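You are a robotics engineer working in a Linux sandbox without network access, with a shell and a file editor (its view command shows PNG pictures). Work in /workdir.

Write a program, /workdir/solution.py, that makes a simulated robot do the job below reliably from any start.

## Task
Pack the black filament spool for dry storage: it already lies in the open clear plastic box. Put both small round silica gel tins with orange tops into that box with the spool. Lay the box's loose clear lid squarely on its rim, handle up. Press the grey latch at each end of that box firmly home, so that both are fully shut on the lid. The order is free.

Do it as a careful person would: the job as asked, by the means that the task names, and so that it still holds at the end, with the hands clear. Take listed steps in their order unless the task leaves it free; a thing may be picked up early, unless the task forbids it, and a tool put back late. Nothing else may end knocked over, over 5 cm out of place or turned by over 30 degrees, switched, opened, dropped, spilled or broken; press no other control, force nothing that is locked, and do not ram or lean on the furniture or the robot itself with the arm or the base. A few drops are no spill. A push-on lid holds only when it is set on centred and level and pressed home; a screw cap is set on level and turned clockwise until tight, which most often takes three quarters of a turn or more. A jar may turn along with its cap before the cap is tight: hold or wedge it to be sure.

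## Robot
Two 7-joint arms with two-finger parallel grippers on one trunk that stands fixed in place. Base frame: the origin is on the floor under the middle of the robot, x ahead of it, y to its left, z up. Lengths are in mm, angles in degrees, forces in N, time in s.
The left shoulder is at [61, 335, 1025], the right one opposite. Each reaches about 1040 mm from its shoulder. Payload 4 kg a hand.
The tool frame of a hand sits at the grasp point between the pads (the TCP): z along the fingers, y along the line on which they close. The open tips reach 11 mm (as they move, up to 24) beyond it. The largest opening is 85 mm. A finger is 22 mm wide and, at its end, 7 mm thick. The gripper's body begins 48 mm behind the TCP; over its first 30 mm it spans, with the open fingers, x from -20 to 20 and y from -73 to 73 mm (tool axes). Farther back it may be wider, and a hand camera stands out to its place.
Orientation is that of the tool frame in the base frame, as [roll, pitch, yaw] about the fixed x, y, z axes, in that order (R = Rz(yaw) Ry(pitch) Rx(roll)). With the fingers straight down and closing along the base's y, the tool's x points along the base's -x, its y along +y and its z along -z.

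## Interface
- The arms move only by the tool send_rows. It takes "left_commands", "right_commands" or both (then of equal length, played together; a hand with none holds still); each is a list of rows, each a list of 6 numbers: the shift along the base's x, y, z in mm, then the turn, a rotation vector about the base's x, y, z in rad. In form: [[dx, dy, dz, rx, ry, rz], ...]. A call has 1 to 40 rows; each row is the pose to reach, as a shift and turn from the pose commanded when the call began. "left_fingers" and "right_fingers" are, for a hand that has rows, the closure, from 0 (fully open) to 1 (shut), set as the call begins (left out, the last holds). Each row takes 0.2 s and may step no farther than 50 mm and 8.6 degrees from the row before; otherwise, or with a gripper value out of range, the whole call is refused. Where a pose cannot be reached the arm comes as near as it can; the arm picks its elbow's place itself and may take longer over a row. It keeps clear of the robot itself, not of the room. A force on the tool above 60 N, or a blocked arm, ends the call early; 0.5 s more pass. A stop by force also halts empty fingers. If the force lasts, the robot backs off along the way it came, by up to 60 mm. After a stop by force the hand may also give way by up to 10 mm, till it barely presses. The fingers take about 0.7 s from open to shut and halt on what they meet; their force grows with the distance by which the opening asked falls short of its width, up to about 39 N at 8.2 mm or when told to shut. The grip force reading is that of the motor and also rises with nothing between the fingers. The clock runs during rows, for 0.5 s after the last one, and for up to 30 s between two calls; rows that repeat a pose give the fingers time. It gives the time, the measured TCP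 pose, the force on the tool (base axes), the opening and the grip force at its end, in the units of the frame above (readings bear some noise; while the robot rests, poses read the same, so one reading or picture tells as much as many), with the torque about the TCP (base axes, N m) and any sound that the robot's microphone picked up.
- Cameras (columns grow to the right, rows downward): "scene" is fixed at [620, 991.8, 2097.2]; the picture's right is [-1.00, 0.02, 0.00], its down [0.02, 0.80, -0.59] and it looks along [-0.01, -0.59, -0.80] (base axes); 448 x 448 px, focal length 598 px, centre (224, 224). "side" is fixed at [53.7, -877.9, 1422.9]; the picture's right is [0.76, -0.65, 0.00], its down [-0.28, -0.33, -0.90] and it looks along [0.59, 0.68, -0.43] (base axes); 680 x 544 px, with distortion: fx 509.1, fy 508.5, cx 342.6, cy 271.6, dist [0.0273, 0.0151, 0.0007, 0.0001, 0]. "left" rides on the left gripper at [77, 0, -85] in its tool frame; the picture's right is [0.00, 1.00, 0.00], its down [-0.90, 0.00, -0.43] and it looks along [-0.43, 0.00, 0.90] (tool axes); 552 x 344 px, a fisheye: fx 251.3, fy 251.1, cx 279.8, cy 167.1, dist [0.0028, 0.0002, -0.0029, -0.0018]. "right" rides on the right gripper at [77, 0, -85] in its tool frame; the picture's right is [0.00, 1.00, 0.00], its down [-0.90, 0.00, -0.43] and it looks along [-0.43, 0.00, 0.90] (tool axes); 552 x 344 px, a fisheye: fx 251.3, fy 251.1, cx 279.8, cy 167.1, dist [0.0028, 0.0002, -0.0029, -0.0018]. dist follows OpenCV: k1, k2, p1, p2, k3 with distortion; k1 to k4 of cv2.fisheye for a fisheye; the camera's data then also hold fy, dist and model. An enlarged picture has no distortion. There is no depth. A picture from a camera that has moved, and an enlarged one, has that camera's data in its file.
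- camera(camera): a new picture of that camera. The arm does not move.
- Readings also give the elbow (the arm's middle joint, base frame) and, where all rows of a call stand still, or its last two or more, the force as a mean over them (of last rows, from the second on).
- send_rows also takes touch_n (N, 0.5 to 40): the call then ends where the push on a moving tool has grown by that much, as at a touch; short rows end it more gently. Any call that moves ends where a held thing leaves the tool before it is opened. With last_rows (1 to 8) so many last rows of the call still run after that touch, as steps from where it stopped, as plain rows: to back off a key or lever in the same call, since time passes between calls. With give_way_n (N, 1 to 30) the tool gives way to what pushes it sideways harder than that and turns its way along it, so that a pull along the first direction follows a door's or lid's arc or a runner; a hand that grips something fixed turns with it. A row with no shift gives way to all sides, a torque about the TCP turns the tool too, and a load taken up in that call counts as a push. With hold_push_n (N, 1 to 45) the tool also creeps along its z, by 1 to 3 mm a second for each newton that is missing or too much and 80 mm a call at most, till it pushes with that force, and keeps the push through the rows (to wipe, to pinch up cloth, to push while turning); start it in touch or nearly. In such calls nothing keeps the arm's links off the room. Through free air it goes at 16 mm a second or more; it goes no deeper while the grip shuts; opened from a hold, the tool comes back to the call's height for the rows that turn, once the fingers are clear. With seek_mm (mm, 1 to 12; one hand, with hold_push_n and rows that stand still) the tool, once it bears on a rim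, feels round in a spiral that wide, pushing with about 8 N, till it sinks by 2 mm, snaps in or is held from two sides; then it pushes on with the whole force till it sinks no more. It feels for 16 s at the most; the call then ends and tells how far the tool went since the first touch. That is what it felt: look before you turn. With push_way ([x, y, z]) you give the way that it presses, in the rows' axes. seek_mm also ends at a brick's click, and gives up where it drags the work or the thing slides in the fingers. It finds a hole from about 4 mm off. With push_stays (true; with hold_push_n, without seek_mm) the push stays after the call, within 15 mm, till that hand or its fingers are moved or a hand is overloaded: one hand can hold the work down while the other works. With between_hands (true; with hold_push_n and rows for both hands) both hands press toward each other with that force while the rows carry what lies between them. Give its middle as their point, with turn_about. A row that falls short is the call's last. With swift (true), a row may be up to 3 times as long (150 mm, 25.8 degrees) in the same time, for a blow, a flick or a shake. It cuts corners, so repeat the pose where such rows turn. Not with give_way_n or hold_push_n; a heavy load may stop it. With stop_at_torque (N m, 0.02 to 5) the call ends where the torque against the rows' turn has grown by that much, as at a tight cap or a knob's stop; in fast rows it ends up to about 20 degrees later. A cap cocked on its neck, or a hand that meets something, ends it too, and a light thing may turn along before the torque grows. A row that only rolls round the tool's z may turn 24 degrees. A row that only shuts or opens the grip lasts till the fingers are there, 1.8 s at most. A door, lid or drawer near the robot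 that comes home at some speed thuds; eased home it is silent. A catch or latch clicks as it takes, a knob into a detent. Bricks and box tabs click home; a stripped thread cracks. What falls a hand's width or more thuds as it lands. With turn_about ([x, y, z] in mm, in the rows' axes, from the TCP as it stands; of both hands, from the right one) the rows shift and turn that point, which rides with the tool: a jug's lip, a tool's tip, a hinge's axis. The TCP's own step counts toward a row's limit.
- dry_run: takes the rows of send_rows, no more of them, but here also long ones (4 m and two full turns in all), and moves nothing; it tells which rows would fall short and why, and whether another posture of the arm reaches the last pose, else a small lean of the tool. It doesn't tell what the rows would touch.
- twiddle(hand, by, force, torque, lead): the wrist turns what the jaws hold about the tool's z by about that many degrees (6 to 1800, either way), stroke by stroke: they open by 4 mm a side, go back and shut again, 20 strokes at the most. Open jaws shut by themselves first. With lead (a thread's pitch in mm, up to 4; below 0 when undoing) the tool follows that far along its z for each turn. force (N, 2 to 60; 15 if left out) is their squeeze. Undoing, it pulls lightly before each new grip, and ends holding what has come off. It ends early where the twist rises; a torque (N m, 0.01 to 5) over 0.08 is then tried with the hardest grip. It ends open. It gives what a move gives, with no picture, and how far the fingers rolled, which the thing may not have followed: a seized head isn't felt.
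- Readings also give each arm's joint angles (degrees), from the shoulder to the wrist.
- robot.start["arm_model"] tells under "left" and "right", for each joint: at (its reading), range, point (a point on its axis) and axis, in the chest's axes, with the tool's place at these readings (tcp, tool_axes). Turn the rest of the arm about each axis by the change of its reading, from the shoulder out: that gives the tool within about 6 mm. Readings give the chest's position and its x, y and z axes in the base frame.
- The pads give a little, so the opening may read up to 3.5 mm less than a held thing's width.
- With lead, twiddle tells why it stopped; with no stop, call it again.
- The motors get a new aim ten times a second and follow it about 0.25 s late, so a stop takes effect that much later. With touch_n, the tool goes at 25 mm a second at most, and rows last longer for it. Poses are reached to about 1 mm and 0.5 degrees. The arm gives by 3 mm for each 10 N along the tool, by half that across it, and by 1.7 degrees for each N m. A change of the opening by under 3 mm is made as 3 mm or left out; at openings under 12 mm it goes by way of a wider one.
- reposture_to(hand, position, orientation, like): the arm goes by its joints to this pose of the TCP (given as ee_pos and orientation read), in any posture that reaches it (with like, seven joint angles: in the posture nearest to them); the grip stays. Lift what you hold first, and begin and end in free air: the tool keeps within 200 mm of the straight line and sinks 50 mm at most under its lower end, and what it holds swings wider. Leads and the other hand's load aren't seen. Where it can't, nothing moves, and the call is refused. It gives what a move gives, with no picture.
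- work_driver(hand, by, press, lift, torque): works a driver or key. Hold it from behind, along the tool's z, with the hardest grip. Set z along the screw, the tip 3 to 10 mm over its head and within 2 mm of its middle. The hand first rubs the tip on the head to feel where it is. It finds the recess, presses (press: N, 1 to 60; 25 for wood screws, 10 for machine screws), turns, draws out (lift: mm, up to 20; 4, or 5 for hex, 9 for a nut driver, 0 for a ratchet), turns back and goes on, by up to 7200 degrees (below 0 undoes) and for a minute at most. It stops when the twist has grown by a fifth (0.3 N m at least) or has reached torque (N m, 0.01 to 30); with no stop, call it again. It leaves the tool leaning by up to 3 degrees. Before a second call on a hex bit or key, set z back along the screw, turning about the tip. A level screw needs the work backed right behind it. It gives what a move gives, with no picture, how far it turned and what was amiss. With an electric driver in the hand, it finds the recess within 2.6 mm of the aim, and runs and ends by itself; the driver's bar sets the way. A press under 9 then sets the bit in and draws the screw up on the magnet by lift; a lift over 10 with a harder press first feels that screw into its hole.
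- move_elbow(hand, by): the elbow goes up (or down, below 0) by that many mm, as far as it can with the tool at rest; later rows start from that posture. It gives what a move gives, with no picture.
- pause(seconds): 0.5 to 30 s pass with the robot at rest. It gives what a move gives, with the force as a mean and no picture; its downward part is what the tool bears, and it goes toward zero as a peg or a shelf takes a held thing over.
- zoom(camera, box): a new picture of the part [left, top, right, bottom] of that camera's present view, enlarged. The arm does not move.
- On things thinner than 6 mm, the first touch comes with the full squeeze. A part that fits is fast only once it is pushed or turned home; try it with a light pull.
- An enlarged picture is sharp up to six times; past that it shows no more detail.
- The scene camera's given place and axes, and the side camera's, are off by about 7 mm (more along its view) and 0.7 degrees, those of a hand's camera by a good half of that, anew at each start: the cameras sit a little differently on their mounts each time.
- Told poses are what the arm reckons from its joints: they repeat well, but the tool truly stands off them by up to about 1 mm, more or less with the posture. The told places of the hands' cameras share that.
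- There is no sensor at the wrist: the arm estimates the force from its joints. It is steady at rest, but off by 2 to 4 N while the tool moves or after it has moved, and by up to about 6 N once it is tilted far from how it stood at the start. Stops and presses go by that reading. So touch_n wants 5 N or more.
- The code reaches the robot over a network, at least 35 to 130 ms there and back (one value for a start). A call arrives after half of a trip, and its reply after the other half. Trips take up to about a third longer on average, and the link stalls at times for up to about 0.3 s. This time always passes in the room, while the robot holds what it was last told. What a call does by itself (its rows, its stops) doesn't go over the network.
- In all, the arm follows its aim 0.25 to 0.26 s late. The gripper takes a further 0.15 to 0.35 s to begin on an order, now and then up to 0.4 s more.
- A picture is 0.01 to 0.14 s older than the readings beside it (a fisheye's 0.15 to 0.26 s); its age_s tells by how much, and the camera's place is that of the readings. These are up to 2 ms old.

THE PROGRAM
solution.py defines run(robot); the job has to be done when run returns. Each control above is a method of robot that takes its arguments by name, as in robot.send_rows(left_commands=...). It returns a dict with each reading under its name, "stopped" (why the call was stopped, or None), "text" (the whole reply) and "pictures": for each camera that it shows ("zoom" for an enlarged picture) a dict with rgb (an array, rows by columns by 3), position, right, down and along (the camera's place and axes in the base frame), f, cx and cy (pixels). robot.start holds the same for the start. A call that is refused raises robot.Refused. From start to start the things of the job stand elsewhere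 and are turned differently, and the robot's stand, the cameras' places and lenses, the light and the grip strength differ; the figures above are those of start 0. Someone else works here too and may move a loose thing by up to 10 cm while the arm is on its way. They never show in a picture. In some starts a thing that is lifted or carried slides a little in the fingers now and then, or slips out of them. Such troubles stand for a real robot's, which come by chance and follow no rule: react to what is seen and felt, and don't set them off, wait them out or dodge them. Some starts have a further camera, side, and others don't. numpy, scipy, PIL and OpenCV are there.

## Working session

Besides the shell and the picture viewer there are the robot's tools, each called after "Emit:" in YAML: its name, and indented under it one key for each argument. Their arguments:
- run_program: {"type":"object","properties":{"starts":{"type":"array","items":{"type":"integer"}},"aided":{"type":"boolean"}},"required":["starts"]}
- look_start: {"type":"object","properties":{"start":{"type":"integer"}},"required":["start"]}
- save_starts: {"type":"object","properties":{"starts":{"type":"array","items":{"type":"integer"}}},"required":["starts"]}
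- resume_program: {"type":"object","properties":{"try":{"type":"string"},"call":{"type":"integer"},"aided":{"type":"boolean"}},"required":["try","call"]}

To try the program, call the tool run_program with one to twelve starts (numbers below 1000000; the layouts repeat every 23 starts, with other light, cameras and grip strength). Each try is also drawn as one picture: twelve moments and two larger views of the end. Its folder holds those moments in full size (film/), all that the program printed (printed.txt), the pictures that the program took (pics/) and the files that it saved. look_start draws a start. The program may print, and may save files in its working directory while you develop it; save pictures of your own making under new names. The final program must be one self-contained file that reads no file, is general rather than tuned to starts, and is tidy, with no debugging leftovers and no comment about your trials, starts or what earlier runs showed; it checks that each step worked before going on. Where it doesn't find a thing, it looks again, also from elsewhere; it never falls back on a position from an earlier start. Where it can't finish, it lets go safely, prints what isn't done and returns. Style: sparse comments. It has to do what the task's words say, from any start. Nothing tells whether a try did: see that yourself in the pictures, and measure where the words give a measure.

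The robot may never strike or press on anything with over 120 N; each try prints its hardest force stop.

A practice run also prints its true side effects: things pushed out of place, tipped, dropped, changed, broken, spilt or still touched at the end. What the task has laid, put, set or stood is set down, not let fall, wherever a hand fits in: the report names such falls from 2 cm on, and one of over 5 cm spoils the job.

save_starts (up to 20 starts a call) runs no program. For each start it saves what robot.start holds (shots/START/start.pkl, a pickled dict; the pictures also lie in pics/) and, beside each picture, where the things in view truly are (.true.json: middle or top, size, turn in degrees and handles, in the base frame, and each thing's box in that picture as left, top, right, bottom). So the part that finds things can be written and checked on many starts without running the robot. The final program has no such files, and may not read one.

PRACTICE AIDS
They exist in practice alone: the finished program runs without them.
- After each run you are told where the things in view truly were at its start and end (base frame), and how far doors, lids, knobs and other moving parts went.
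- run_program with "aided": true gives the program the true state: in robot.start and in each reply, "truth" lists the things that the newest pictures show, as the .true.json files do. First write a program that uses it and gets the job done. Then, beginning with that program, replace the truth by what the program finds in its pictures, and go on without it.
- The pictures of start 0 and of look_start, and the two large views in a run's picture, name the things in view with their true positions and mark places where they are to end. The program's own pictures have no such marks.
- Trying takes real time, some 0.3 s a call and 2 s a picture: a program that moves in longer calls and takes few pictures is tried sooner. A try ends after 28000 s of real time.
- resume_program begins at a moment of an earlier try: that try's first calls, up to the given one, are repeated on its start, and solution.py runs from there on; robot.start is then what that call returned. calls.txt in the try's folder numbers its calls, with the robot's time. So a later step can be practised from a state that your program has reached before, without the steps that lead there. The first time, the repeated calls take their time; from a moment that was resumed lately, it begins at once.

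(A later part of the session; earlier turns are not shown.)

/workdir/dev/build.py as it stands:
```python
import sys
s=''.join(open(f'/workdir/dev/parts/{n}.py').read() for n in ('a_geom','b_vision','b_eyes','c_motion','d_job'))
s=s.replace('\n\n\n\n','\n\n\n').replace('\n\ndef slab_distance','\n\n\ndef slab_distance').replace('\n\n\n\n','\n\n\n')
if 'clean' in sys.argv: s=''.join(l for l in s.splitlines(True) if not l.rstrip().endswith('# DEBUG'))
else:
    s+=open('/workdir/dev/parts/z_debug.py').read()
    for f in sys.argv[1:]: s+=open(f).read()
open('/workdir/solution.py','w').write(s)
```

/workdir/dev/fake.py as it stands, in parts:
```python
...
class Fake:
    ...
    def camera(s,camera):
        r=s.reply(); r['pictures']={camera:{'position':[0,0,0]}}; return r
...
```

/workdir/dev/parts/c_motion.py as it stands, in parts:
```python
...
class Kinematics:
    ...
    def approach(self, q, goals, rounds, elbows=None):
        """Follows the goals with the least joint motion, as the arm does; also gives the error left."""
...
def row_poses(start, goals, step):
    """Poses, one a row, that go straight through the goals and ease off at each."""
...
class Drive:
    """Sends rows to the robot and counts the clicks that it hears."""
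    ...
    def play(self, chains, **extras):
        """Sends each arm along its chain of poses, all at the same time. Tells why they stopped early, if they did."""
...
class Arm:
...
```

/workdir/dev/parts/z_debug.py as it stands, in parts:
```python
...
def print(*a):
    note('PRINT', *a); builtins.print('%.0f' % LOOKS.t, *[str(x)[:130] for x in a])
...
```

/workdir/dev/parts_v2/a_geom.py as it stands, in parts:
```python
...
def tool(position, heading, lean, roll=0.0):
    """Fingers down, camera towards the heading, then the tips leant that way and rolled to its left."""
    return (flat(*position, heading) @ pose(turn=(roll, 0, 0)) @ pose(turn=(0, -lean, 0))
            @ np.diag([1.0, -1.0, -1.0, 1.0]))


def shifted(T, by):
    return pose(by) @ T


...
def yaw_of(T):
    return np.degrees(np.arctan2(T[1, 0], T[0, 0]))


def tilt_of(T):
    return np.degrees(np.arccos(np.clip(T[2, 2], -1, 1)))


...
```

```bash
cd /workdir/dev; for s in 0 8 12 4; do echo == $s; grep -E 'tin route|grasp|placed|SPILL|spill|patch.* 0\.9[0-9]$|>> call' /workdir/runs/029_start$s/log.txt | cut -c1-170 | head -26; done
```

```text
== 0
   27 tin route left 33.7 None [[<579.0 489.9 765.9 |15.0> 10.0] [<656.7 493.1 765.9 |15.0> 10.0]]
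   49 grasp 46.5 <580.9 491.0 766.0 |15.2> [-0.11 -0.58 1.03]
   53   >> call 18 [] stopped in row 4 (left hand): the force on the tool changed by as much as was as
   53 placed 46.5 [-0.06 -0.49 2.82] [-0.30 -1.00 1.50]
   70 tin route left 8.1 None [[<654.9 492.0 766.9 |22.5> 20.0] [<820.5 223.0 770.9 |15.0> 20.0]]
   87 grasp 47.6 <654.1 492.2 766.9 |22.3> [-0.66 -0.28 0.82]
   89 SPILL <654.3 491.9 836.9 |22.5> <654.3 491.9 836.9 |22.5> 42.0
  121 tin route left 38.7 [24.8 30.9 69 80 -38.0 71 28.4] [[<605.8 477.5 766.9 |15.0> 20.0] [<732.7 494.3 766.9 |0.0> 20.0]]
  141 grasp 47.2 <606.2 478.1 767.0 |15.1> [-0.51 -1.02 0.72]
  146 placed 46.9 [1.29 0.07 1.95] [1.30 -1.70 4.1]
  162 tin route left 24.6 [1.11 41.9 53 58 -58 77 59] [[<733.8 496.0 767.0 |-15.0> 30.0] [<844.1 177.5 771.0 |-30.0> 30.0]]
  179 grasp 47.9 <733.3 495.9 766.9 |-14.8> [-0.01 -1.32 0.06]
  180 SPILL <733.8 496.0 837.0 |-15.0> <733.8 496.0 837.0 |-15.0> 32.0
  205 tin route left 9.4 None [[<704.8 502.5 766.9 |7.5> 20.0] [<819.9 223.1 770.9 |15.0> 20.0]]
  218 grasp 46.5 <703.6 502.7 767.5 |7.3> [-1.00 -1.50 0.82]
  229 placed 46.5 [-0.35 0.55 -0.95] [0.70 -1.70 0.50]
  238 tin route left 51 [73 25.8 89 100 -34.1 52 15.8] [[<571.8 272.5 767.0 |7.5> 30.0] [<730.5 494.4 767.0 |0.0> 30.0]]
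  261 grasp 47.9 <574.2 274.5 767.1 |7.4> [0.08 -0.79 0.10]
  267   >> call 116 [] stopped in row 15 (left hand): the arm was blocked (upper arm on something outsi
  282 tin route left 35.2 None [[<573.5 274.7 767.0 |-15.0> 30.0] [<730.4 495.5 767.0 |-15.0> 30.0]]
  301 grasp 46.9 <573.7 276.9 767.6 |-15.0> [-1.39 -0.61 0.38]
  310   >> call 132 [] stopped in row 4 (left hand): the force on the tool changed by as much as was as
  310 placed 46.9 [-0.73 -0.26 3.4] [0.40 -1.70 1.10]
  326 tin route left 16.1 None [[<729.7 495.2 767.0 |-15.0> 30.0] [<868.6 177.6 771.0 |-30.0> 30.0]]
  340 grasp 46.9 <730.1 496.3 766.9 |-15.1> [-0.23 -0.98 0.18]
  352 placed 46.9 [0.51 1.23 -1.54] [-0.50 -1.10 -0.30]
== 8
   24 tin route left 32.2 None [[<528.0 500.2 765.9 |90.0> 10.0] [<607.6 544.7 765.9 |90.0> 10.0]]
   46 grasp 48.0 <528.9 498.3 766.2 |89.9> [-1.21 1.02 -0.38]
   50   >> call 17 [] stopped in row 3 (left hand): the force on the tool changed by as much as was as
   50 placed 48.0 [-1.70 -0.90 13.7] [-5.3 -2.20 1.50]
   68 tin route left 3.3 None [[<602.7 543.8 766.9 |52.5> 20.0] [<746.3 299.3 770.9 |45.0> 20.0]]
   82 grasp 47.6 <604.6 544.5 767.2 |52.4> [0.38 0.17 -0.93]
   84 SPILL <603.1 543.2 836.9 |52.5> <603.1 543.2 836.9 |52.5> 42.0
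  119 tin route left 10.4 [3.3 27.3 35.4 69 -14.0 78 -8.3] [[<575.7 506.2 765.9 |37.5> 10.0] [<722.7 276.5 769.9 |30.0> 10.0]]
  142 grasp 48.0 <575.1 505.6 766.2 |37.4> [-1.33 0.31 0.37]
  153 placed 48.0 [0.70 0.05 0.32] [-0.60 -0.30 0.00]
  169 tin route left 39.9 [49.8 25.1 90 96 -35.0 67 29.9] [[<524.8 430.8 766.9 |15.0> 20.0] [<683.7 547.5 766.9 |0.0> 20.0]]
  189 grasp 46.4 <525.5 429.9 766.7 |15.0> [0.97 -0.81 0.83]
  195   >> call 87 [] stopped in row 4 (left hand): the force on the tool changed by as much as was as
  195 placed 46.4 [-0.04 0.01 2.85] [-2.20 -0.30 -0.30]
  212 tin route left 12.2 None [[<683.6 550.4 766.9 |-15.0> 20.0] [<746.6 205.2 770.9 |-45.0> 20.0]]
  226 grasp 48.0 <683.7 549.4 766.6 |-14.8> [0.58 0.05 1.26]
  227 SPILL <683.5 550.0 836.9 |-15.0> <683.5 550.0 836.9 |-15.0> 42.0
  252 tin route left 5.5 None [[<654.6 557.6 766.9 |7.5> 20.0] [<746.8 205.4 770.9 |-45.0> 20.0]]
  264 grasp 48.0 <654.7 556.4 766.8 |7.7> [-0.86 -0.03 -0.14]
  268   >> call 123 ['heard: thud'] stopped in row 7 (left hand): the held thing left the tool; the commanded pose i
  302 patch [489 -158] 0.92 14.1 14.4 -105 0.98
  331 patch [621 -868] 0.61 8.0 15.6 -175 0.96
  346 patch [489 -159] 0.92 14.1 14.4 -107 0.98
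== 12
   23 tin route left 38.5 [33.0 28.2 74 83 -28.8 79 10.1] [[<528.4 450.9 765.9 |30.0> 10.0] [<688.3 496.9 765.9 |-15.0> 10.0]]
   48 grasp 48.1 <528.1 449.4 766.0 |30.2> [0.92 -0.08 -1.27]
   54   >> call 18 [] stopped in row 4 (left hand): the force on the tool changed by as much as was as
   54 placed 48.1 [-0.16 -0.24 3.3] [0.60 -0.30 -0.60]
   71 tin route left 16.5 None [[<686.3 499.1 766.9 |-15.0> 20.0] [<797.3 224.8 770.9 |15.0> 20.0]]
   85 grasp 48.1 <685.9 499.3 767.9 |-15.1> [0.87 0.92 0.78]
   87 SPILL <685.8 498.4 836.9 |-15.0> <685.8 498.4 836.9 |-15.0> 42.0
  110 tin route left 2.01 None [[<659.1 508.4 765.9 |15.0> 10.0] [<723.5 225.5 769.9 |15.0> 10.0]]
  124 grasp 48.1 <657.8 506.7 766.7 |15.1> [-0.13 2.02 1.85]
  125 SPILL <657.9 506.4 835.9 |15.0> <657.9 506.4 835.9 |15.0> 52
  154 tin route left 12.6 [-1.65 35.4 28.9 54 -14.1 84 -12.8] [[<636.7 501.5 765.9 |37.5> 10.0] [<723.8 225.6 769.9 |15.0> 10.0]]
  172 grasp 46.3 <633.6 499.6 767.1 |37.4> [-1.23 0.54 1.12]
  183 placed 46.3 [0.70 -0.23 2.12] [-0.30 0.30 2.40]
  192 tin route left 48.4 None [[<528.2 252.1 767.0 |30.0> 30.0] [<684.5 497.4 767.0 |-15.0> 30.0]]
  212 grasp 48.1 <531.8 250.6 766.9 |30.1> [0.41 -0.01 -1.40]
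  222   >> call 99 [] stopped in row 3 (left hand): the force on the tool changed by as much as was as
  222 placed 46.3 [0.78 -0.59 13.9] [3.0 -0.60 -1.80]
  249 patch [680 502] 1.00 7.3 13.4 160 0.96
  252 patch [687 504] 0.94 8.1 13.1 162 0.94
  272 patch [681 501] 0.98 7.4 13.8 165 0.97
  272 tin route left 28.2 None [[<679.7 498.8 768.7 |62.9> 10.0] [<724.6 152.8 772.7 |-45.0> 10.0]]
  286 grasp 22.1 <679.8 498.8 769.5 |62.7> [-0.69 -0.66 0.20]
  299 placed 22.1 [0.17 -0.15 -1.41] [0.40 -0.60 -1.10]
== 4
   18 tin route left 17.5 None [[<92.1 658.4 765.9 |-15.0> 10.0] [<173.8 803.2 765.9 |-15.0> 10.0]]
   40 grasp 48.0 <91.2 658.5 765.6 |-15.1> [0.40 0.82 0.76]
   46   >> call 16 [] stopped in row 4 (left hand): the force on the tool changed by as much as was as
   46 placed 48.0 [-0.26 0.19 2.92] [-0.70 1.40 1.70]
   63 tin route left 2.37 None [[<176.1 803.0 764.1 |82.5> 0.00] [<371.6 617.1 768.1 |75.0> 0.00]]
   76 grasp 47.6 <175.0 801.0 764.4 |82.5> [0.32 0.21 3.3]
   77 SPILL <174.9 801.0 834.1 |82.5> <174.9 801.0 834.1 |82.5> 62
  142 tin route left 6.3 None [[<169.8 769.3 764.1 |105.0> 0.00] [<373.1 618.3 768.1 |75.0> 0.00]]
  156 grasp 46.4 <169.9 767.1 764.6 |104.9> [0.54 0.44 0.81]
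  157 SPILL <169.5 767.1 834.1 |105.0> <169.5 767.1 834.1 |105.0> 62
```

View /workdir/runs/029_start8/film.png

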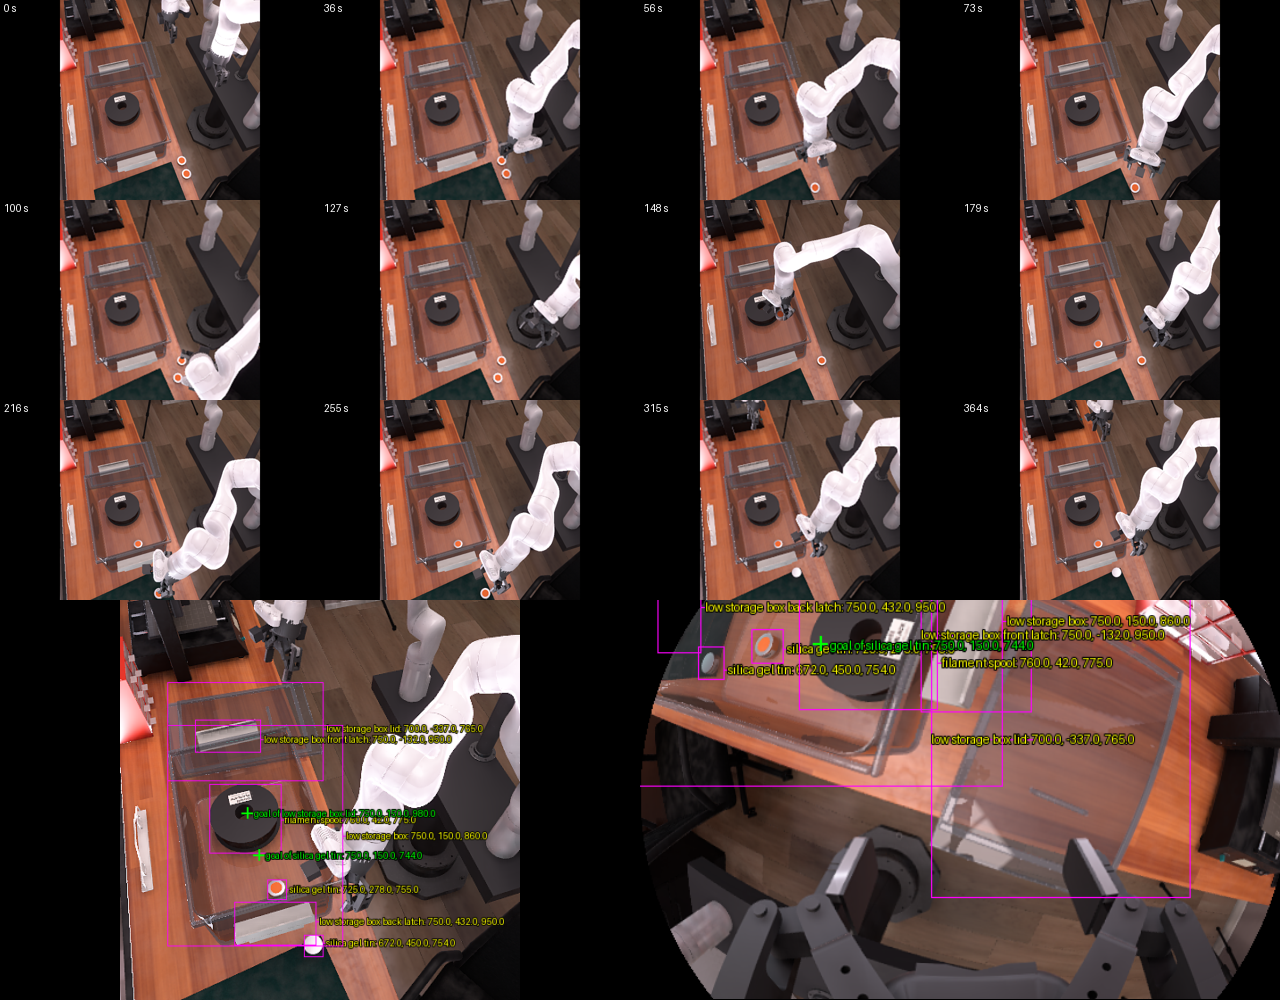

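```bash
cd /workdir/dev; cat > e_at.py <<'E'

def run(robot):
    s = robot.start
    builtins.print([(k, s[k]) for k in s if k.startswith('left_') and ('joint' in k or 'elbow' in k or 'ee_pos' in k)])
    for c in ('scene', 'side', 'right'):
        try: robot.camera(camera=c)
        except Exception as e: pass
E
python3 build.py e_at.py; cd /workdir/runs/029_start8; grep -n "look#" log.txt | cut -c1-75 | sed -n '5,12p;27,40p'; python3 - <<'E'
from PIL import Image
import glob
fs=sorted(glob.glob('pics/*_scene.png')); print(fs)
m=Image.new('RGB',(448*3,2*200))
for i,f in enumerate(fs[1:7]): m.paste(Image.open(f).crop((60,300,284,400+48)).resize((448,296)).crop((0,96,448,296)),(448*(i%3),200*(i//3)))
m.save('/workdir/dev/m.png')
E
```

```text
16:   36 look#4 call 10 move_tin.follow_box scene [l tin [530 500 751] -90 
18:   40 look#5 call 12 pack_tins.move_tin left [l tin [530 500 751] -90 ] 
24:   62 look#6 call 22 study_box.views left [l tin [606 545 751] -91 ] [l 
28:   62 look#7 call 23 survey_tins.tin_guesses scene [l tin [606 545 751] 
31:   68 look#8 call 25 survey_tins.views left [l tin [606 545 751] -91 ] [
35:   73 look#9 call 27 move_tin.follow_box scene [l tin [606 545 751] -91 
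37:   76 look#10 call 29 pack_tins.move_tin left [l tin [606 545 751] -91 ]
56:  113 look#11 call 53 study_box.views left [l tin [578 506 751] -85 ] [l
106:  219 look#26 call 99 pack_tins.move_tin left [l tin [725 278 755] -92 
113:  245 look#27 call 112 study_box.views left [l tin [725 278 755] -92 ] 
117:  245 look#28 call 113 survey_tins.tin_guesses scene [l tin [725 278 75
120:  252 look#29 call 115 survey_tins.views left [l tin [725 278 755] -92 
123:  255 look#30 call 117 move_tin.follow_box scene [l tin [725 278 755] -
125:  258 look#31 call 119 pack_tins.move_tin left [l tin [725 278 755] -92
131:  278 look#32 call 129 study_box.views left [l tin [725 278 755] -92 ] 
135:  278 look#33 call 130 survey_tins.tin_guesses scene [l tin [725 278 75
138:  285 look#34 call 132 survey_tins.views right [l tin [725 278 755] -92
142:  287 look#35 call 134 survey_tins.views right [l tin [725 278 755] -92
144:  287 look#36 call 135 survey_tins.tin_guesses side [l tin [725 278 755
147:  292 look#37 call 137 survey_tins.views left [l tin [725 278 755] -92 
151:  294 look#38 call 139 survey_tins.views left [l tin [725 278 755] -92 
155:  298 look#39 call 141 survey_tins.views left [l tin [725 278 755] -92 
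['pics/000_scene.png', 'pics/001_scene.png', 'pics/013_scene.png', 'pics/030_scene.png', 'pics/035_scene.png', 'pics/068_scene.png', 'pics/075_scene.png', 'pics/084_scene.png', 'pics/093_scene.png', 'pics/099_scene.png', 'pics/114_scene.png', 'pics/118_scene.png', 'pics/136_scene.png', 'pics/140_scene.png', 'pics/154_scene.png', 'pics/186_scene.png']
```

Emit:
resume_program:
  try: "029_start0"
  call: 116
  aided: true

```text
start 0: the program ran to its end; ended at 267 s after 3 calls; force stops 0; side effects: silica is still touched; picture: runs/030_start0/film.png
truly, at the start (base frame, mm): silica gel tin middle [584.0, 492.0, 751.0], turned 89.0 degrees; low storage box top [800.0, 100.0, 744.0], turned 0.0 degrees; silica gel tin middle [581.0, 275.0, 751.0], turned 94.0 degrees; low storage box lid middle [780.0, -400.0, 765.0], turned -90.0 degrees; low storage box rim top [800.0, 100.0, 980.0], turned 0.0 degrees; low storage box front latch middle [800.0, -182.0, 950.0], turned to 70.0 degrees (shut 0.0, open 70.0); low storage box back latch middle [800.0, 382.0, 950.0], turned to 70.0 degrees (shut 0.0, open 70.0)
truly, at the end (base frame, mm): silica gel tin middle [825.0, 225.0, 755.0], turned 90.0 degrees; low storage box top [800.0, 100.0, 744.0], turned 0.0 degrees; silica gel tin middle [580.0, 465.0, 764.0], turned 93.0 degrees; low storage box lid middle [780.0, -400.0, 765.0], turned -90.0 degrees; low storage box rim top [800.0, 100.0, 980.0], turned 0.0 degrees; low storage box front latch middle [800.0, -182.0, 950.0], turned to 70.0 degrees (shut 0.0, open 70.0); low storage box back latch middle [800.0, 382.0, 950.0], turned to 70.0 degrees (shut 0.0, open 70.0); mouse middle [780.0, 625.0, 761.0], turned -65.0 degrees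; mouse mat middle [825.0, 585.0, 741.0], turned -87.0 degrees; low storage box middle [800.0, 100.0, 860.0], turned 0.0 degrees
truly, parts that move: low storage box front latch turns from 0 (shut) to 70 (open) degrees: 70 at the start, 70 to 70 on the way, 70 at the end; low storage box back latch turns from 0 (shut) to 70 (open) degrees: 70 at the start, 70 to 70 on the way, 70 at the end; office chair seat turns from 0 (shut) to 360 (open) degrees: -0 at the start, -0 to -0 on the way, -0 at the end; keyboard right key slides from 0 (shut) to 4 (open) mm: -0 at the start, -0 to -0 on the way, -0 at the end; keyboard down key slides from 0 (shut) to 4 (open) mm: -0 at the start, -0 to -0 on the way, -0 at the end; keyboard up key slides from 0 (shut) to 4 (open) mm: -0 at the start, -0 to -0 on the way, -0 at the end; left desk unit top drawer slides from 0 (shut) to 400 (open) mm: 0 at the start, 0 to 0 on the way, 0 at the end; left desk unit fourth drawer slides from 0 (shut) to 400 (open) mm: 0 at the start, 0 to 0 on the way, 0 at the end
[('left_ee_pos', [573.2, 463.6, 779.9]), ('left_joint angles', [-30.2, 42.3, -17.5, 119.7, -27.6, -11.6, 41.8]), ('left_elbow', [301.0, 477.0, 1337.1])]
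```

```bash
cd /workdir/runs; python3 - <<'E'
from PIL import Image
import glob
m=Image.new('RGB',(1344,848))
for i,f in enumerate(['013','030','035','068','075','093']): m.paste(Image.open(f'029_start8/pics/{f}_scene.png').crop((60,348,284,448)).resize((448,200)),(448*(i%3),200*(i//3)))
fs=sorted(glob.glob('030_start0/pics/*.png')); print(fs)
x=0
for f in fs:
    if '/000_' in f: continue
    im=Image.open(f); 
    if 'right' in f: im=im.resize((336,210))
    if 'side' in f: im=im.resize((560,448))
    m.paste(im,(x,400)); x+=im.size[0]
m.save('/workdir/dev/m.png')
E
```

```text
['030_start0/pics/146_scene.png', '030_start0/pics/147_side.png', '030_start0/pics/148_right.png']
```

View /workdir/dev/m.png

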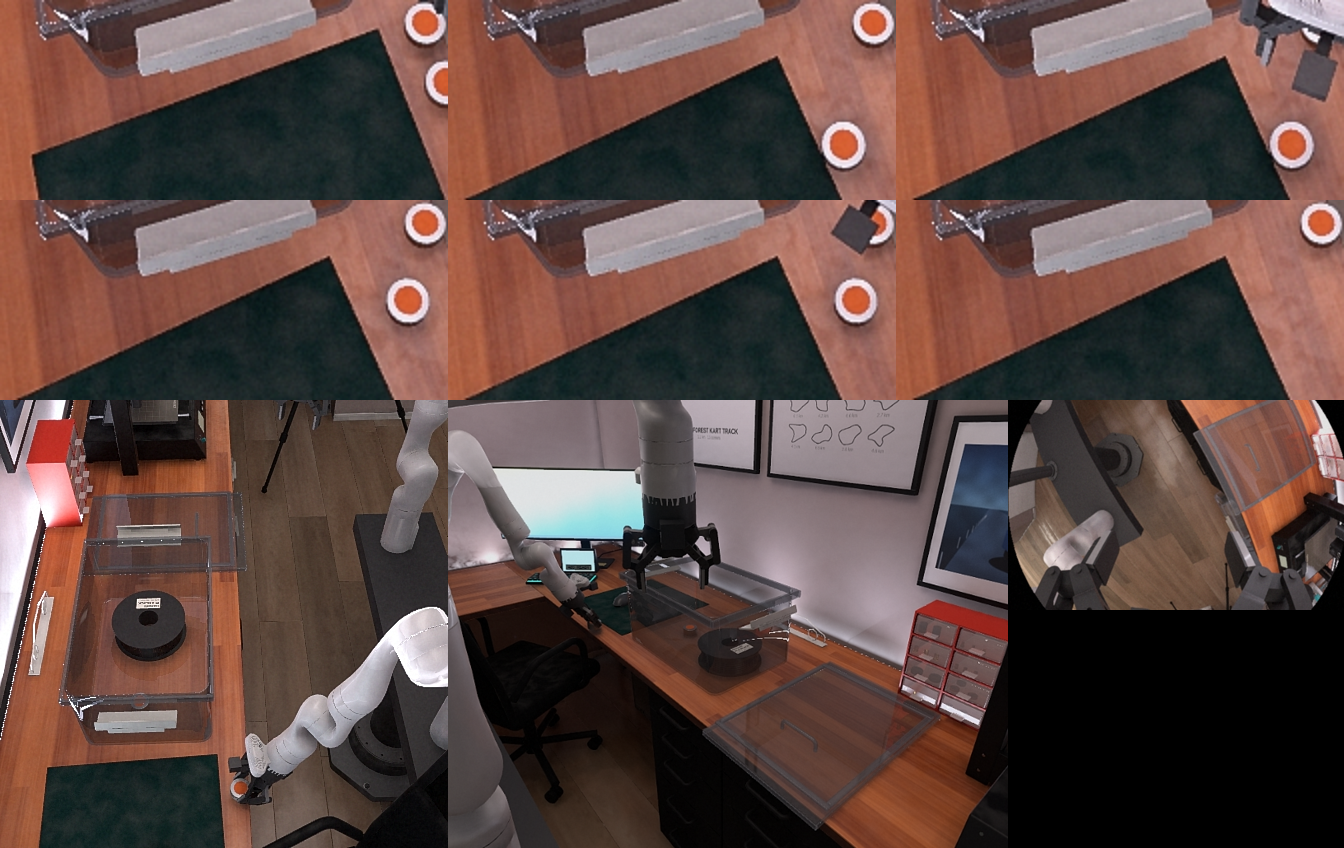

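```bash
cd /workdir/dev; sed -n '106,117p' /workdir/runs/029_start0/calls.txt; cat > e_at.py <<'E'

def run(robot):
    np.set_printoptions(suppress=True, precision=0, legacy='1.25')
    d = Drive(robot); L = Arm(d, 'left')
    builtins.print(L.joints, L.at[:3, 3], yaw_of(L.at), 180 - tilt_of(L.at))
    goal = shifted(L.aim, (0, 220, 0)); end = tool((730.5, 494.4, 781), 0, 30)
    chain = row_poses(L.aim, [goal, end], 20); q = L.joints[None]
    for k in range(0, len(chain), 2):
        for T in chain[k:k + 2]: q = L.model.approach(q, T[None], 4)[0]
        s = d.play({L: chain[k:k + 2]})
        builtins.print(L.at[:3, 3], L.joints, q[0], str(s)[:60])
E
python3 build.py e_at.py
```

```text
106 237.9 s send_rows
107 238.0 s camera
108 249.7 s reposture_to
109 251.5 s send_rows
110 251.6 s camera
111 255.2 s send_rows
112 255.3 s camera
113 259.1 s send_rows
114 261.3 s send_rows
115 262.5 s send_rows
116 267.1 s send_rows
117 268.5 s send_rows
```

Emit:
resume_program:
  try: "029_start0"
  call: 115
  aided: true

```text
start 0: the program ran to its end; ended at 276 s after 12 calls; force stops 0; side effects: silica is still touched; picture: runs/031_start0/film.png
truly, at the start (base frame, mm): silica gel tin middle [584.0, 492.0, 751.0], turned 89.0 degrees; low storage box top [800.0, 100.0, 744.0], turned 0.0 degrees; silica gel tin middle [581.0, 275.0, 751.0], turned 94.0 degrees; low storage box lid middle [780.0, -400.0, 765.0], turned -90.0 degrees; low storage box rim top [800.0, 100.0, 980.0], turned 0.0 degrees; low storage box front latch middle [800.0, -182.0, 950.0], turned to 70.0 degrees (shut 0.0, open 70.0); low storage box back latch middle [800.0, 382.0, 950.0], turned to 70.0 degrees (shut 0.0, open 70.0)
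truly, at the end (base frame, mm): silica gel tin middle [825.0, 225.0, 755.0], turned 90.0 degrees; low storage box top [800.0, 100.0, 744.0], turned 0.0 degrees; silica gel tin middle [737.0, 495.0, 764.0], turned 87.0 degrees; low storage box lid middle [780.0, -400.0, 765.0], turned -90.0 degrees; low storage box rim top [800.0, 100.0, 980.0], turned 0.0 degrees; low storage box front latch middle [800.0, -182.0, 950.0], turned to 70.0 degrees (shut 0.0, open 70.0); low storage box back latch middle [800.0, 382.0, 950.0], turned to 70.0 degrees (shut 0.0, open 70.0); mouse mat middle [825.0, 585.0, 741.0], turned -87.0 degrees; mouse middle [780.0, 625.0, 761.0], turned -65.0 degrees; low storage box middle [800.0, 100.0, 860.0], turned 0.0 degrees; keyboard right key middle [760.0, 926.0, 762.0], slid to -0.0 (shut 0.0, open 4.0); keyboard down key middle [742.0, 942.0, 762.0], slid to -0.0 (shut 0.0, open 4.0)
truly, parts that move: low storage box front latch turns from 0 (shut) to 70 (open) degrees: 70 at the start, 70 to 70 on the way, 70 at the end; low storage box back latch turns from 0 (shut) to 70 (open) degrees: 70 at the start, 70 to 70 on the way, 70 at the end; office chair seat turns from 0 (shut) to 360 (open) degrees: -0 at the start, -0 to -0 on the way, -0 at the end; keyboard right key slides from 0 (shut) to 4 (open) mm: -0 at the start, -0 to -0 on the way, -0 at the end; keyboard down key slides from 0 (shut) to 4 (open) mm: -0 at the start, -0 to -0 on the way, -0 at the end; keyboard up key slides from 0 (shut) to 4 (open) mm: -0 at the start, -0 to -0 on the way, -0 at the end; left desk unit top drawer slides from 0 (shut) to 400 (open) mm: 0 at the start, 0 to 0 on the way, 0 at the end; left desk unit fourth drawer slides from 0 (shut)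 to 400 (open) mm: 0 at the start, 0 to 0 on the way, 0 at the end
[  3.  41. -12. 122. -57. -20.  42.] [574. 274. 781.] 7.3999999999999995 29.99999999999997
[574. 300. 781.] [ -2.  41. -13. 122. -52. -20.  41.] [ -2.  41. -13. 122. -52. -20.  41.] None
[573. 330. 781.] [ -8.  41. -15. 123. -46. -19.  40.] [ -8.  41. -15. 123. -47. -19.  41.] None
[574. 366. 781.] [-14.  41. -16. 123. -41. -17.  40.] [-14.  41. -16. 123. -42. -18.  41.] None
[574. 402. 781.] [-20.  41. -16. 122. -36. -15.  41.] [-21.  41. -17. 122. -37. -16.  42.] None
[574. 438. 782.] [-26.  42. -17. 121. -31. -13.  42.] [-27.  42. -18. 121. -33. -14.  44.] None
[574. 468. 781.] [-31.  42. -18. 119. -28. -11.  42.] [-32.  42. -19. 119. -30. -11.  45.] None
[575. 466. 781.] [-31.  42. -18. 119. -27. -11.  42.] [-35.  43. -19. 118. -28.  -9.  46.] stopped in row 2 (left hand): the arm was blocked (upper arm
[601. 493. 785.] [-32.  44. -15. 113. -26.  -5.  43.] [-32.  44. -16. 113. -29.  -5.  47.] None
[634. 494. 781.] [-28.  45. -12. 106. -26.   0.  43.] [-28.  46. -12. 106. -30.  -0.  47.] None
[671. 494. 781.] [-25.  48.  -9.  99. -25.   6.  42.] [-24.  48.  -8.  99. -30.   6.  47.] None
[704. 494. 781.] [-22.  50.  -6.  92. -25.  10.  41.] [-21.  50.  -5.  92. -30.  11.  46.] None
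[730. 494. 780.] [-20.  52.  -4.  86. -24.  14.  40.] [-19.  52.  -2.  86. -29.  15.  45.] None
```

```bash
cd /workdir/dev; cat > e_at.py <<'E'

def run(robot):
    np.set_printoptions(suppress=True, precision=0, legacy='1.25')
    d = Drive(robot); L = Arm(d, 'left')
    builtins.print(L.joints, L.at[:3, 3], yaw_of(L.at), 180 - tilt_of(L.at), robot.start['left_elbow'], robot.start['text'][-300:])
    end = tool((574, 274, 781), 7.5, 30)
    chain = row_poses(L.aim, [end], 40); q = L.joints[None]
    for k in range(0, len(chain), 2):
        for T in chain[k:k + 2]: q = L.model.approach(q, T[None], 4)[0]
        s = d.play({L: chain[k:k + 2]})
        builtins.print(L.at[:3, 3], L.joints, q[0], str(s)[:60])
E
python3 build.py e_at.py
```

```text
(no output)
```

Emit:
resume_program:
  try: "029_start0"
  call: 108

```text
start 0: the program ran to its end; ended at 256 s after 5 calls; force stops 0; side effects: none; picture: runs/032_start0/film.png
truly, at the start (base frame, mm): silica gel tin middle [584.0, 492.0, 751.0], turned 89.0 degrees; low storage box top [800.0, 100.0, 744.0], turned 0.0 degrees; silica gel tin middle [581.0, 275.0, 751.0], turned 94.0 degrees; low storage box lid middle [780.0, -400.0, 765.0], turned -90.0 degrees; low storage box rim top [800.0, 100.0, 980.0], turned 0.0 degrees; low storage box front latch middle [800.0, -182.0, 950.0], turned to 70.0 degrees (shut 0.0, open 70.0); low storage box back latch middle [800.0, 382.0, 950.0], turned to 70.0 degrees (shut 0.0, open 70.0)
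truly, at the end (base frame, mm): silica gel tin middle [825.0, 225.0, 755.0], turned 90.0 degrees; low storage box top [800.0, 100.0, 744.0], turned 0.0 degrees; silica gel tin middle [581.0, 275.0, 751.0], turned 94.0 degrees; low storage box lid middle [780.0, -400.0, 765.0], turned -90.0 degrees; low storage box rim top [800.0, 100.0, 980.0], turned 0.0 degrees; low storage box front latch middle [800.0, -182.0, 950.0], turned to 70.0 degrees (shut 0.0, open 70.0); low storage box back latch middle [800.0, 382.0, 950.0], turned to 70.0 degrees (shut 0.0, open 70.0); low storage box middle [800.0, 100.0, 860.0], turned 0.0 degrees; filament spool middle [810.0, -8.0, 775.0], turned 0.0 degrees; mouse mat middle [825.0, 585.0, 741.0], turned -87.0 degrees; mouse middle [780.0, 625.0, 761.0], turned -65.0 degrees; left desk unit top drawer middle [778.0, -50.0, 627.0], slid to 0.0 (shut 0.0, open 400.0)
truly, parts that move: low storage box front latch turns from 0 (shut) to 70 (open) degrees: 70 at the start, 70 to 70 on the way, 70 at the end; low storage box back latch turns from 0 (shut) to 70 (open) degrees: 70 at the start, 70 to 70 on the way, 70 at the end; office chair seat turns from 0 (shut) to 360 (open) degrees: -0 at the start, -0 to -0 on the way, -0 at the end; keyboard right key slides from 0 (shut) to 4 (open) mm: -0 at the start, -0 to -0 on the way, -0 at the end; keyboard down key slides from 0 (shut) to 4 (open) mm: -0 at the start, -0 to -0 on the way, -0 at the end; keyboard up key slides from 0 (shut) to 4 (open) mm: -0 at the start, -0 to -0 on the way, -0 at the end; left desk unit top drawer slides from 0 (shut) to 400 (open) mm: 0 at the start, 0 to 0 on the way, 0 at the end; left desk unit fourth drawer slides from 0 (shut) to 400 (open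) mm: 0 at the start, 0 to 0 on the way, 0 at the end
[ 73.  24.  86. 100. -31.  50.  14.] [ 572.  273. 1080.] 7.199999999999999 30.000604593649115 [123.0, 163.0, 1406.1] _force: [-1.1, -0.2, 1.2]
right_moment: [0.06, -0.04, 0.02]
right_width: 85.0
right_gripper_force: 0.0
right_joint angles: [11.4, 0.7, 21.2, 80.3, -9.6, 95.3, 68.5]
right_elbow: [69.0, -334.0, 1444.9]
chest position: [0.0, -0.0, 1024.9]
chest axes: [[1.0, 0.0, 0.0], [0.0, 1.0, 0.0], [0.0, 0.0, 1.0]]
[ 572.  273. 1023.] [ 68.  26.  80. 107. -37.  41.  18.] [ 68.  26.  80. 107. -37.  41.  18.] None
[572. 273. 950.] [ 59.  28.  66. 115. -47.  29.  27.] [ 59.  29.  66. 115. -47.  29.  27.] None
[573. 273. 873.] [ 44.  32.  44. 120. -66.  14.  44.] [ 43.  32.  43. 120. -66.  14.  45.] None
[574. 274. 808.] [  38.   40.   38.  122. -113.   14.   89.] [  7.  36.  -7. 121. -66. -15.  50.] None
[574. 273. 782.] [  41.   46.   42.  123. -120.   20.   93.] [  3.  41. -13. 122. -57. -20.  43.] None
```

```bash
cd /workdir/dev; ls; wc -l parts/*.py; cat build.py; cat ed.py
```

```text
brief.py
build.py
callof.py
common.py
data.py
e1.py
e2.py
e3.py
e4.py
e5.py
e_at.py
e_lever.py
e_rev.py
e_seat.py
e_slip.py
e_spill.py
ed.py
exp.sh
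fake.py
full.py
h_lid.py
h_t5.py
h_tin.py
h_tin2.py
h_tin3.py
h_tin4.py
harness.py
kin.py
lib0.py
log.txt
looks.json
looks.py
m.png
m1.png
m_left_0.png
m_left_1.png
m_right_0.png
m_right_1.png
m_scene_0.png
m_scene_1.png
m_side_0.png
m_side_1.png
meas.py
mont.py
mounts_fit.pkl
mounts_tin.pkl
o0.txt
o1.txt
ov.py
parts
parts_aided
parts_v1
parts_v2
sino.py
t_c0.py
t_c1.py
t_c2.py
t_fing.py
t_fing2.py
t_grey.py
t_h1.py
t_h2.py
t_ik.py
t_ik2.py
t_l1.py
t_l2.py
t_l3.py
t_l4.py
t_l5.py
t_l6.py
t_l7.py
t_l8.py
t_l9.py
t_latchpic.py
t_lay.py
t_mount.py
t_plan.py
t_s1.py
t_s2.py
t_shape.py
t_tin.py
t_tin2.py
t_tin3.py
t_tin4.py
t_tin5.py
t_tin6.py
t_v1.py
t_v2.py
t_v3.py
tomo.py
tri.py
vlib.py
  126 parts/a_geom.py
   44 parts/b_aided.py
  160 parts/b_eyes.py
  330 parts/b_vision.py
  327 parts/c_motion.py
  537 parts/d_job.py
   38 parts/z_debug.py
 1562 total
import sys
s=''.join(open(f'/workdir/dev/parts/{n}.py').read() for n in ('a_geom','b_vision','b_eyes','c_motion','d_job'))
s=s.replace('\n\n\n\n','\n\n\n').replace('\n\ndef slab_distance','\n\n\ndef slab_distance').replace('\n\n\n\n','\n\n\n')
if 'clean' in sys.argv: s=''.join(l for l in s.splitlines(True) if not l.rstrip().endswith('# DEBUG'))
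else:
    s+=open('/workdir/dev/parts/z_debug.py').read()
    for f in sys.argv[1:]: s+=open(f).read()
open('/workdir/solution.py','w').write(s)
def sub(f,*pairs):
    s=open('/workdir/dev/parts/'+f).read()
    for a,b in pairs:
        assert a in s,a
        s=s.replace(a,b)
    open('/workdir/dev/parts/'+f,'w').write(s)
def swap(f,a,b,new):
    s=open('/workdir/dev/parts/'+f).read()
    i=s.index(a); j=s.index(b,i+1) if b else len(s)
    open('/workdir/dev/parts/'+f,'w').write(s[:i]+new+s[j:])
```

```bash
cd /workdir/dev; cat parts/a_geom.py
```

```text
"""Puts both silica gel tins into the storage box, lays the lid on and presses both latches home."""
import itertools

import cv2
import numpy as np
from scipy.linalg import block_diag
from scipy.ndimage import gaussian_filter1d, minimum_filter, minimum_filter1d
from scipy.spatial.transform import Rotation

# Box frame: origin under its middle, x across, y along. Lid frame: likewise, with the handle at -y.
DESK = 740.0
BOX_HALF = np.array([166.5, 244.0])
FLOOR_HALF = np.array([142.5, 215.0])
RIM, FLOOR = 240.0, 4.0
PIVOT_Y, PIVOT_Z, LATCH_HALF, LATCH_OPEN = 252.0, 200.0, 85.5, 70.0
LID_HALF = np.array([171.5, 249.0])
SKIRT, LID_TOP = 12.0, 15.0
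HANDLE_Y, HANDLE_Z, POST = -100.0, 43.0, 50.0
TIN_RADIUS, TIN_HEIGHT = 24.0, 22.0
SPOOL_RADIUS, SPOOL_TOP = 100.0, 66.0
TRAVEL = DESK + RIM + 130
UP = np.array([0.0, 0.0, 1.0])
SIDES = ('left', 'right')


class Trouble(Exception):
    """A step did not work out."""


class Impasse(Trouble):
    """A step found nothing that it could do."""


def pose(position=(0, 0, 0), turn=(0, 0, 0)):
    """A 4x4 pose from a position and a rotation vector in degrees."""
    T = np.eye(4)
    T[:3, :3] = Rotation.from_rotvec(turn, degrees=True).as_matrix()
    T[:3, 3] = position
    return T


def flat(x, y, z, yaw):
    return pose((x, y, z), (0, 0, yaw))


def tool(position, heading, lean, roll=0.0):
    """Fingers down, camera towards the heading, then the tips leant that way and rolled to its left."""
    return (flat(*position, heading) @ pose(turn=(roll, 0, 0)) @ pose(turn=(0, -lean, 0))
            @ np.diag([1.0, -1.0, -1.0, 1.0]))


def shifted(T, by):
    return pose(by) @ T


def raised(T, z):
    return shifted(T, (z - T[2, 3]) * UP)


def drawn_back(T, z):
    """The tool pose drawn back along its fingers to that height."""
    return shifted(T, T[:3, 2] * (z - T[2, 3]) / T[2, 2])


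def apply(T, points):
    return np.asarray(points, float) @ T[:3, :3].T + T[:3, 3]


def inverse(T):
    return np.linalg.inv(T)


def yaw_of(T):
    return np.degrees(np.arctan2(T[1, 0], T[0, 0]))


def tilt_of(T):
    return np.degrees(np.arccos(np.clip(T[2, 2], -1, 1)))


def bearing(v):
    return np.degrees(np.arctan2(v[1], v[0]))


def towards(heading):
    return np.array([np.cos(np.radians(heading)), np.sin(np.radians(heading)), 0.0])


def wrap(angle):
    return (angle + 180.0) % 360.0 - 180.0


def difference(A, B):
    """Shift and rotation vector (rad) from A to B; either may be a stack of poses."""
    turn = B[..., :3, :3] @ np.swapaxes(A[..., :3, :3], -1, -2)
    return B[..., :3, 3] - A[..., :3, 3], Rotation.from_matrix(turn).as_rotvec()


def apart(A, B):
    shift, turn = difference(A, B)
    return np.linalg.norm(shift, axis=-1), np.degrees(np.linalg.norm(turn, axis=-1))


def between(A, B, share):
    shift, turn = difference(A, B)
    T = np.array(A)
    T[..., :3, 3] += share * shift
    T[..., :3, :3] = Rotation.from_rotvec(share * turn).as_matrix() @ A[..., :3, :3]
    return T


def outline(half, z=0.0, count=9):
    along = np.linspace(-1, 1, count)
    unit = [(a, s) for s in (-1, 1) for a in along] + [(s, a) for s in (-1, 1) for a in along]
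    return np.c_[np.array(unit) * half, np.full(len(unit), z)]


def latch_frame(end, angle):
    """In the box frame: origin on the hinge, y inward and z up the plate of the latch at that end."""
    return flat(0, end * PIVOT_Y, PIVOT_Z, 90 * (end + 1)) @ pose(turn=(angle, 0, 0))


BACK = pose((0, 0, -50))
CAMERA_LEAN = 25.4
CAMERA = pose((77, 0, -85), (0, -CAMERA_LEAN, 0)) @ pose(turn=(0, 0, 90))
```

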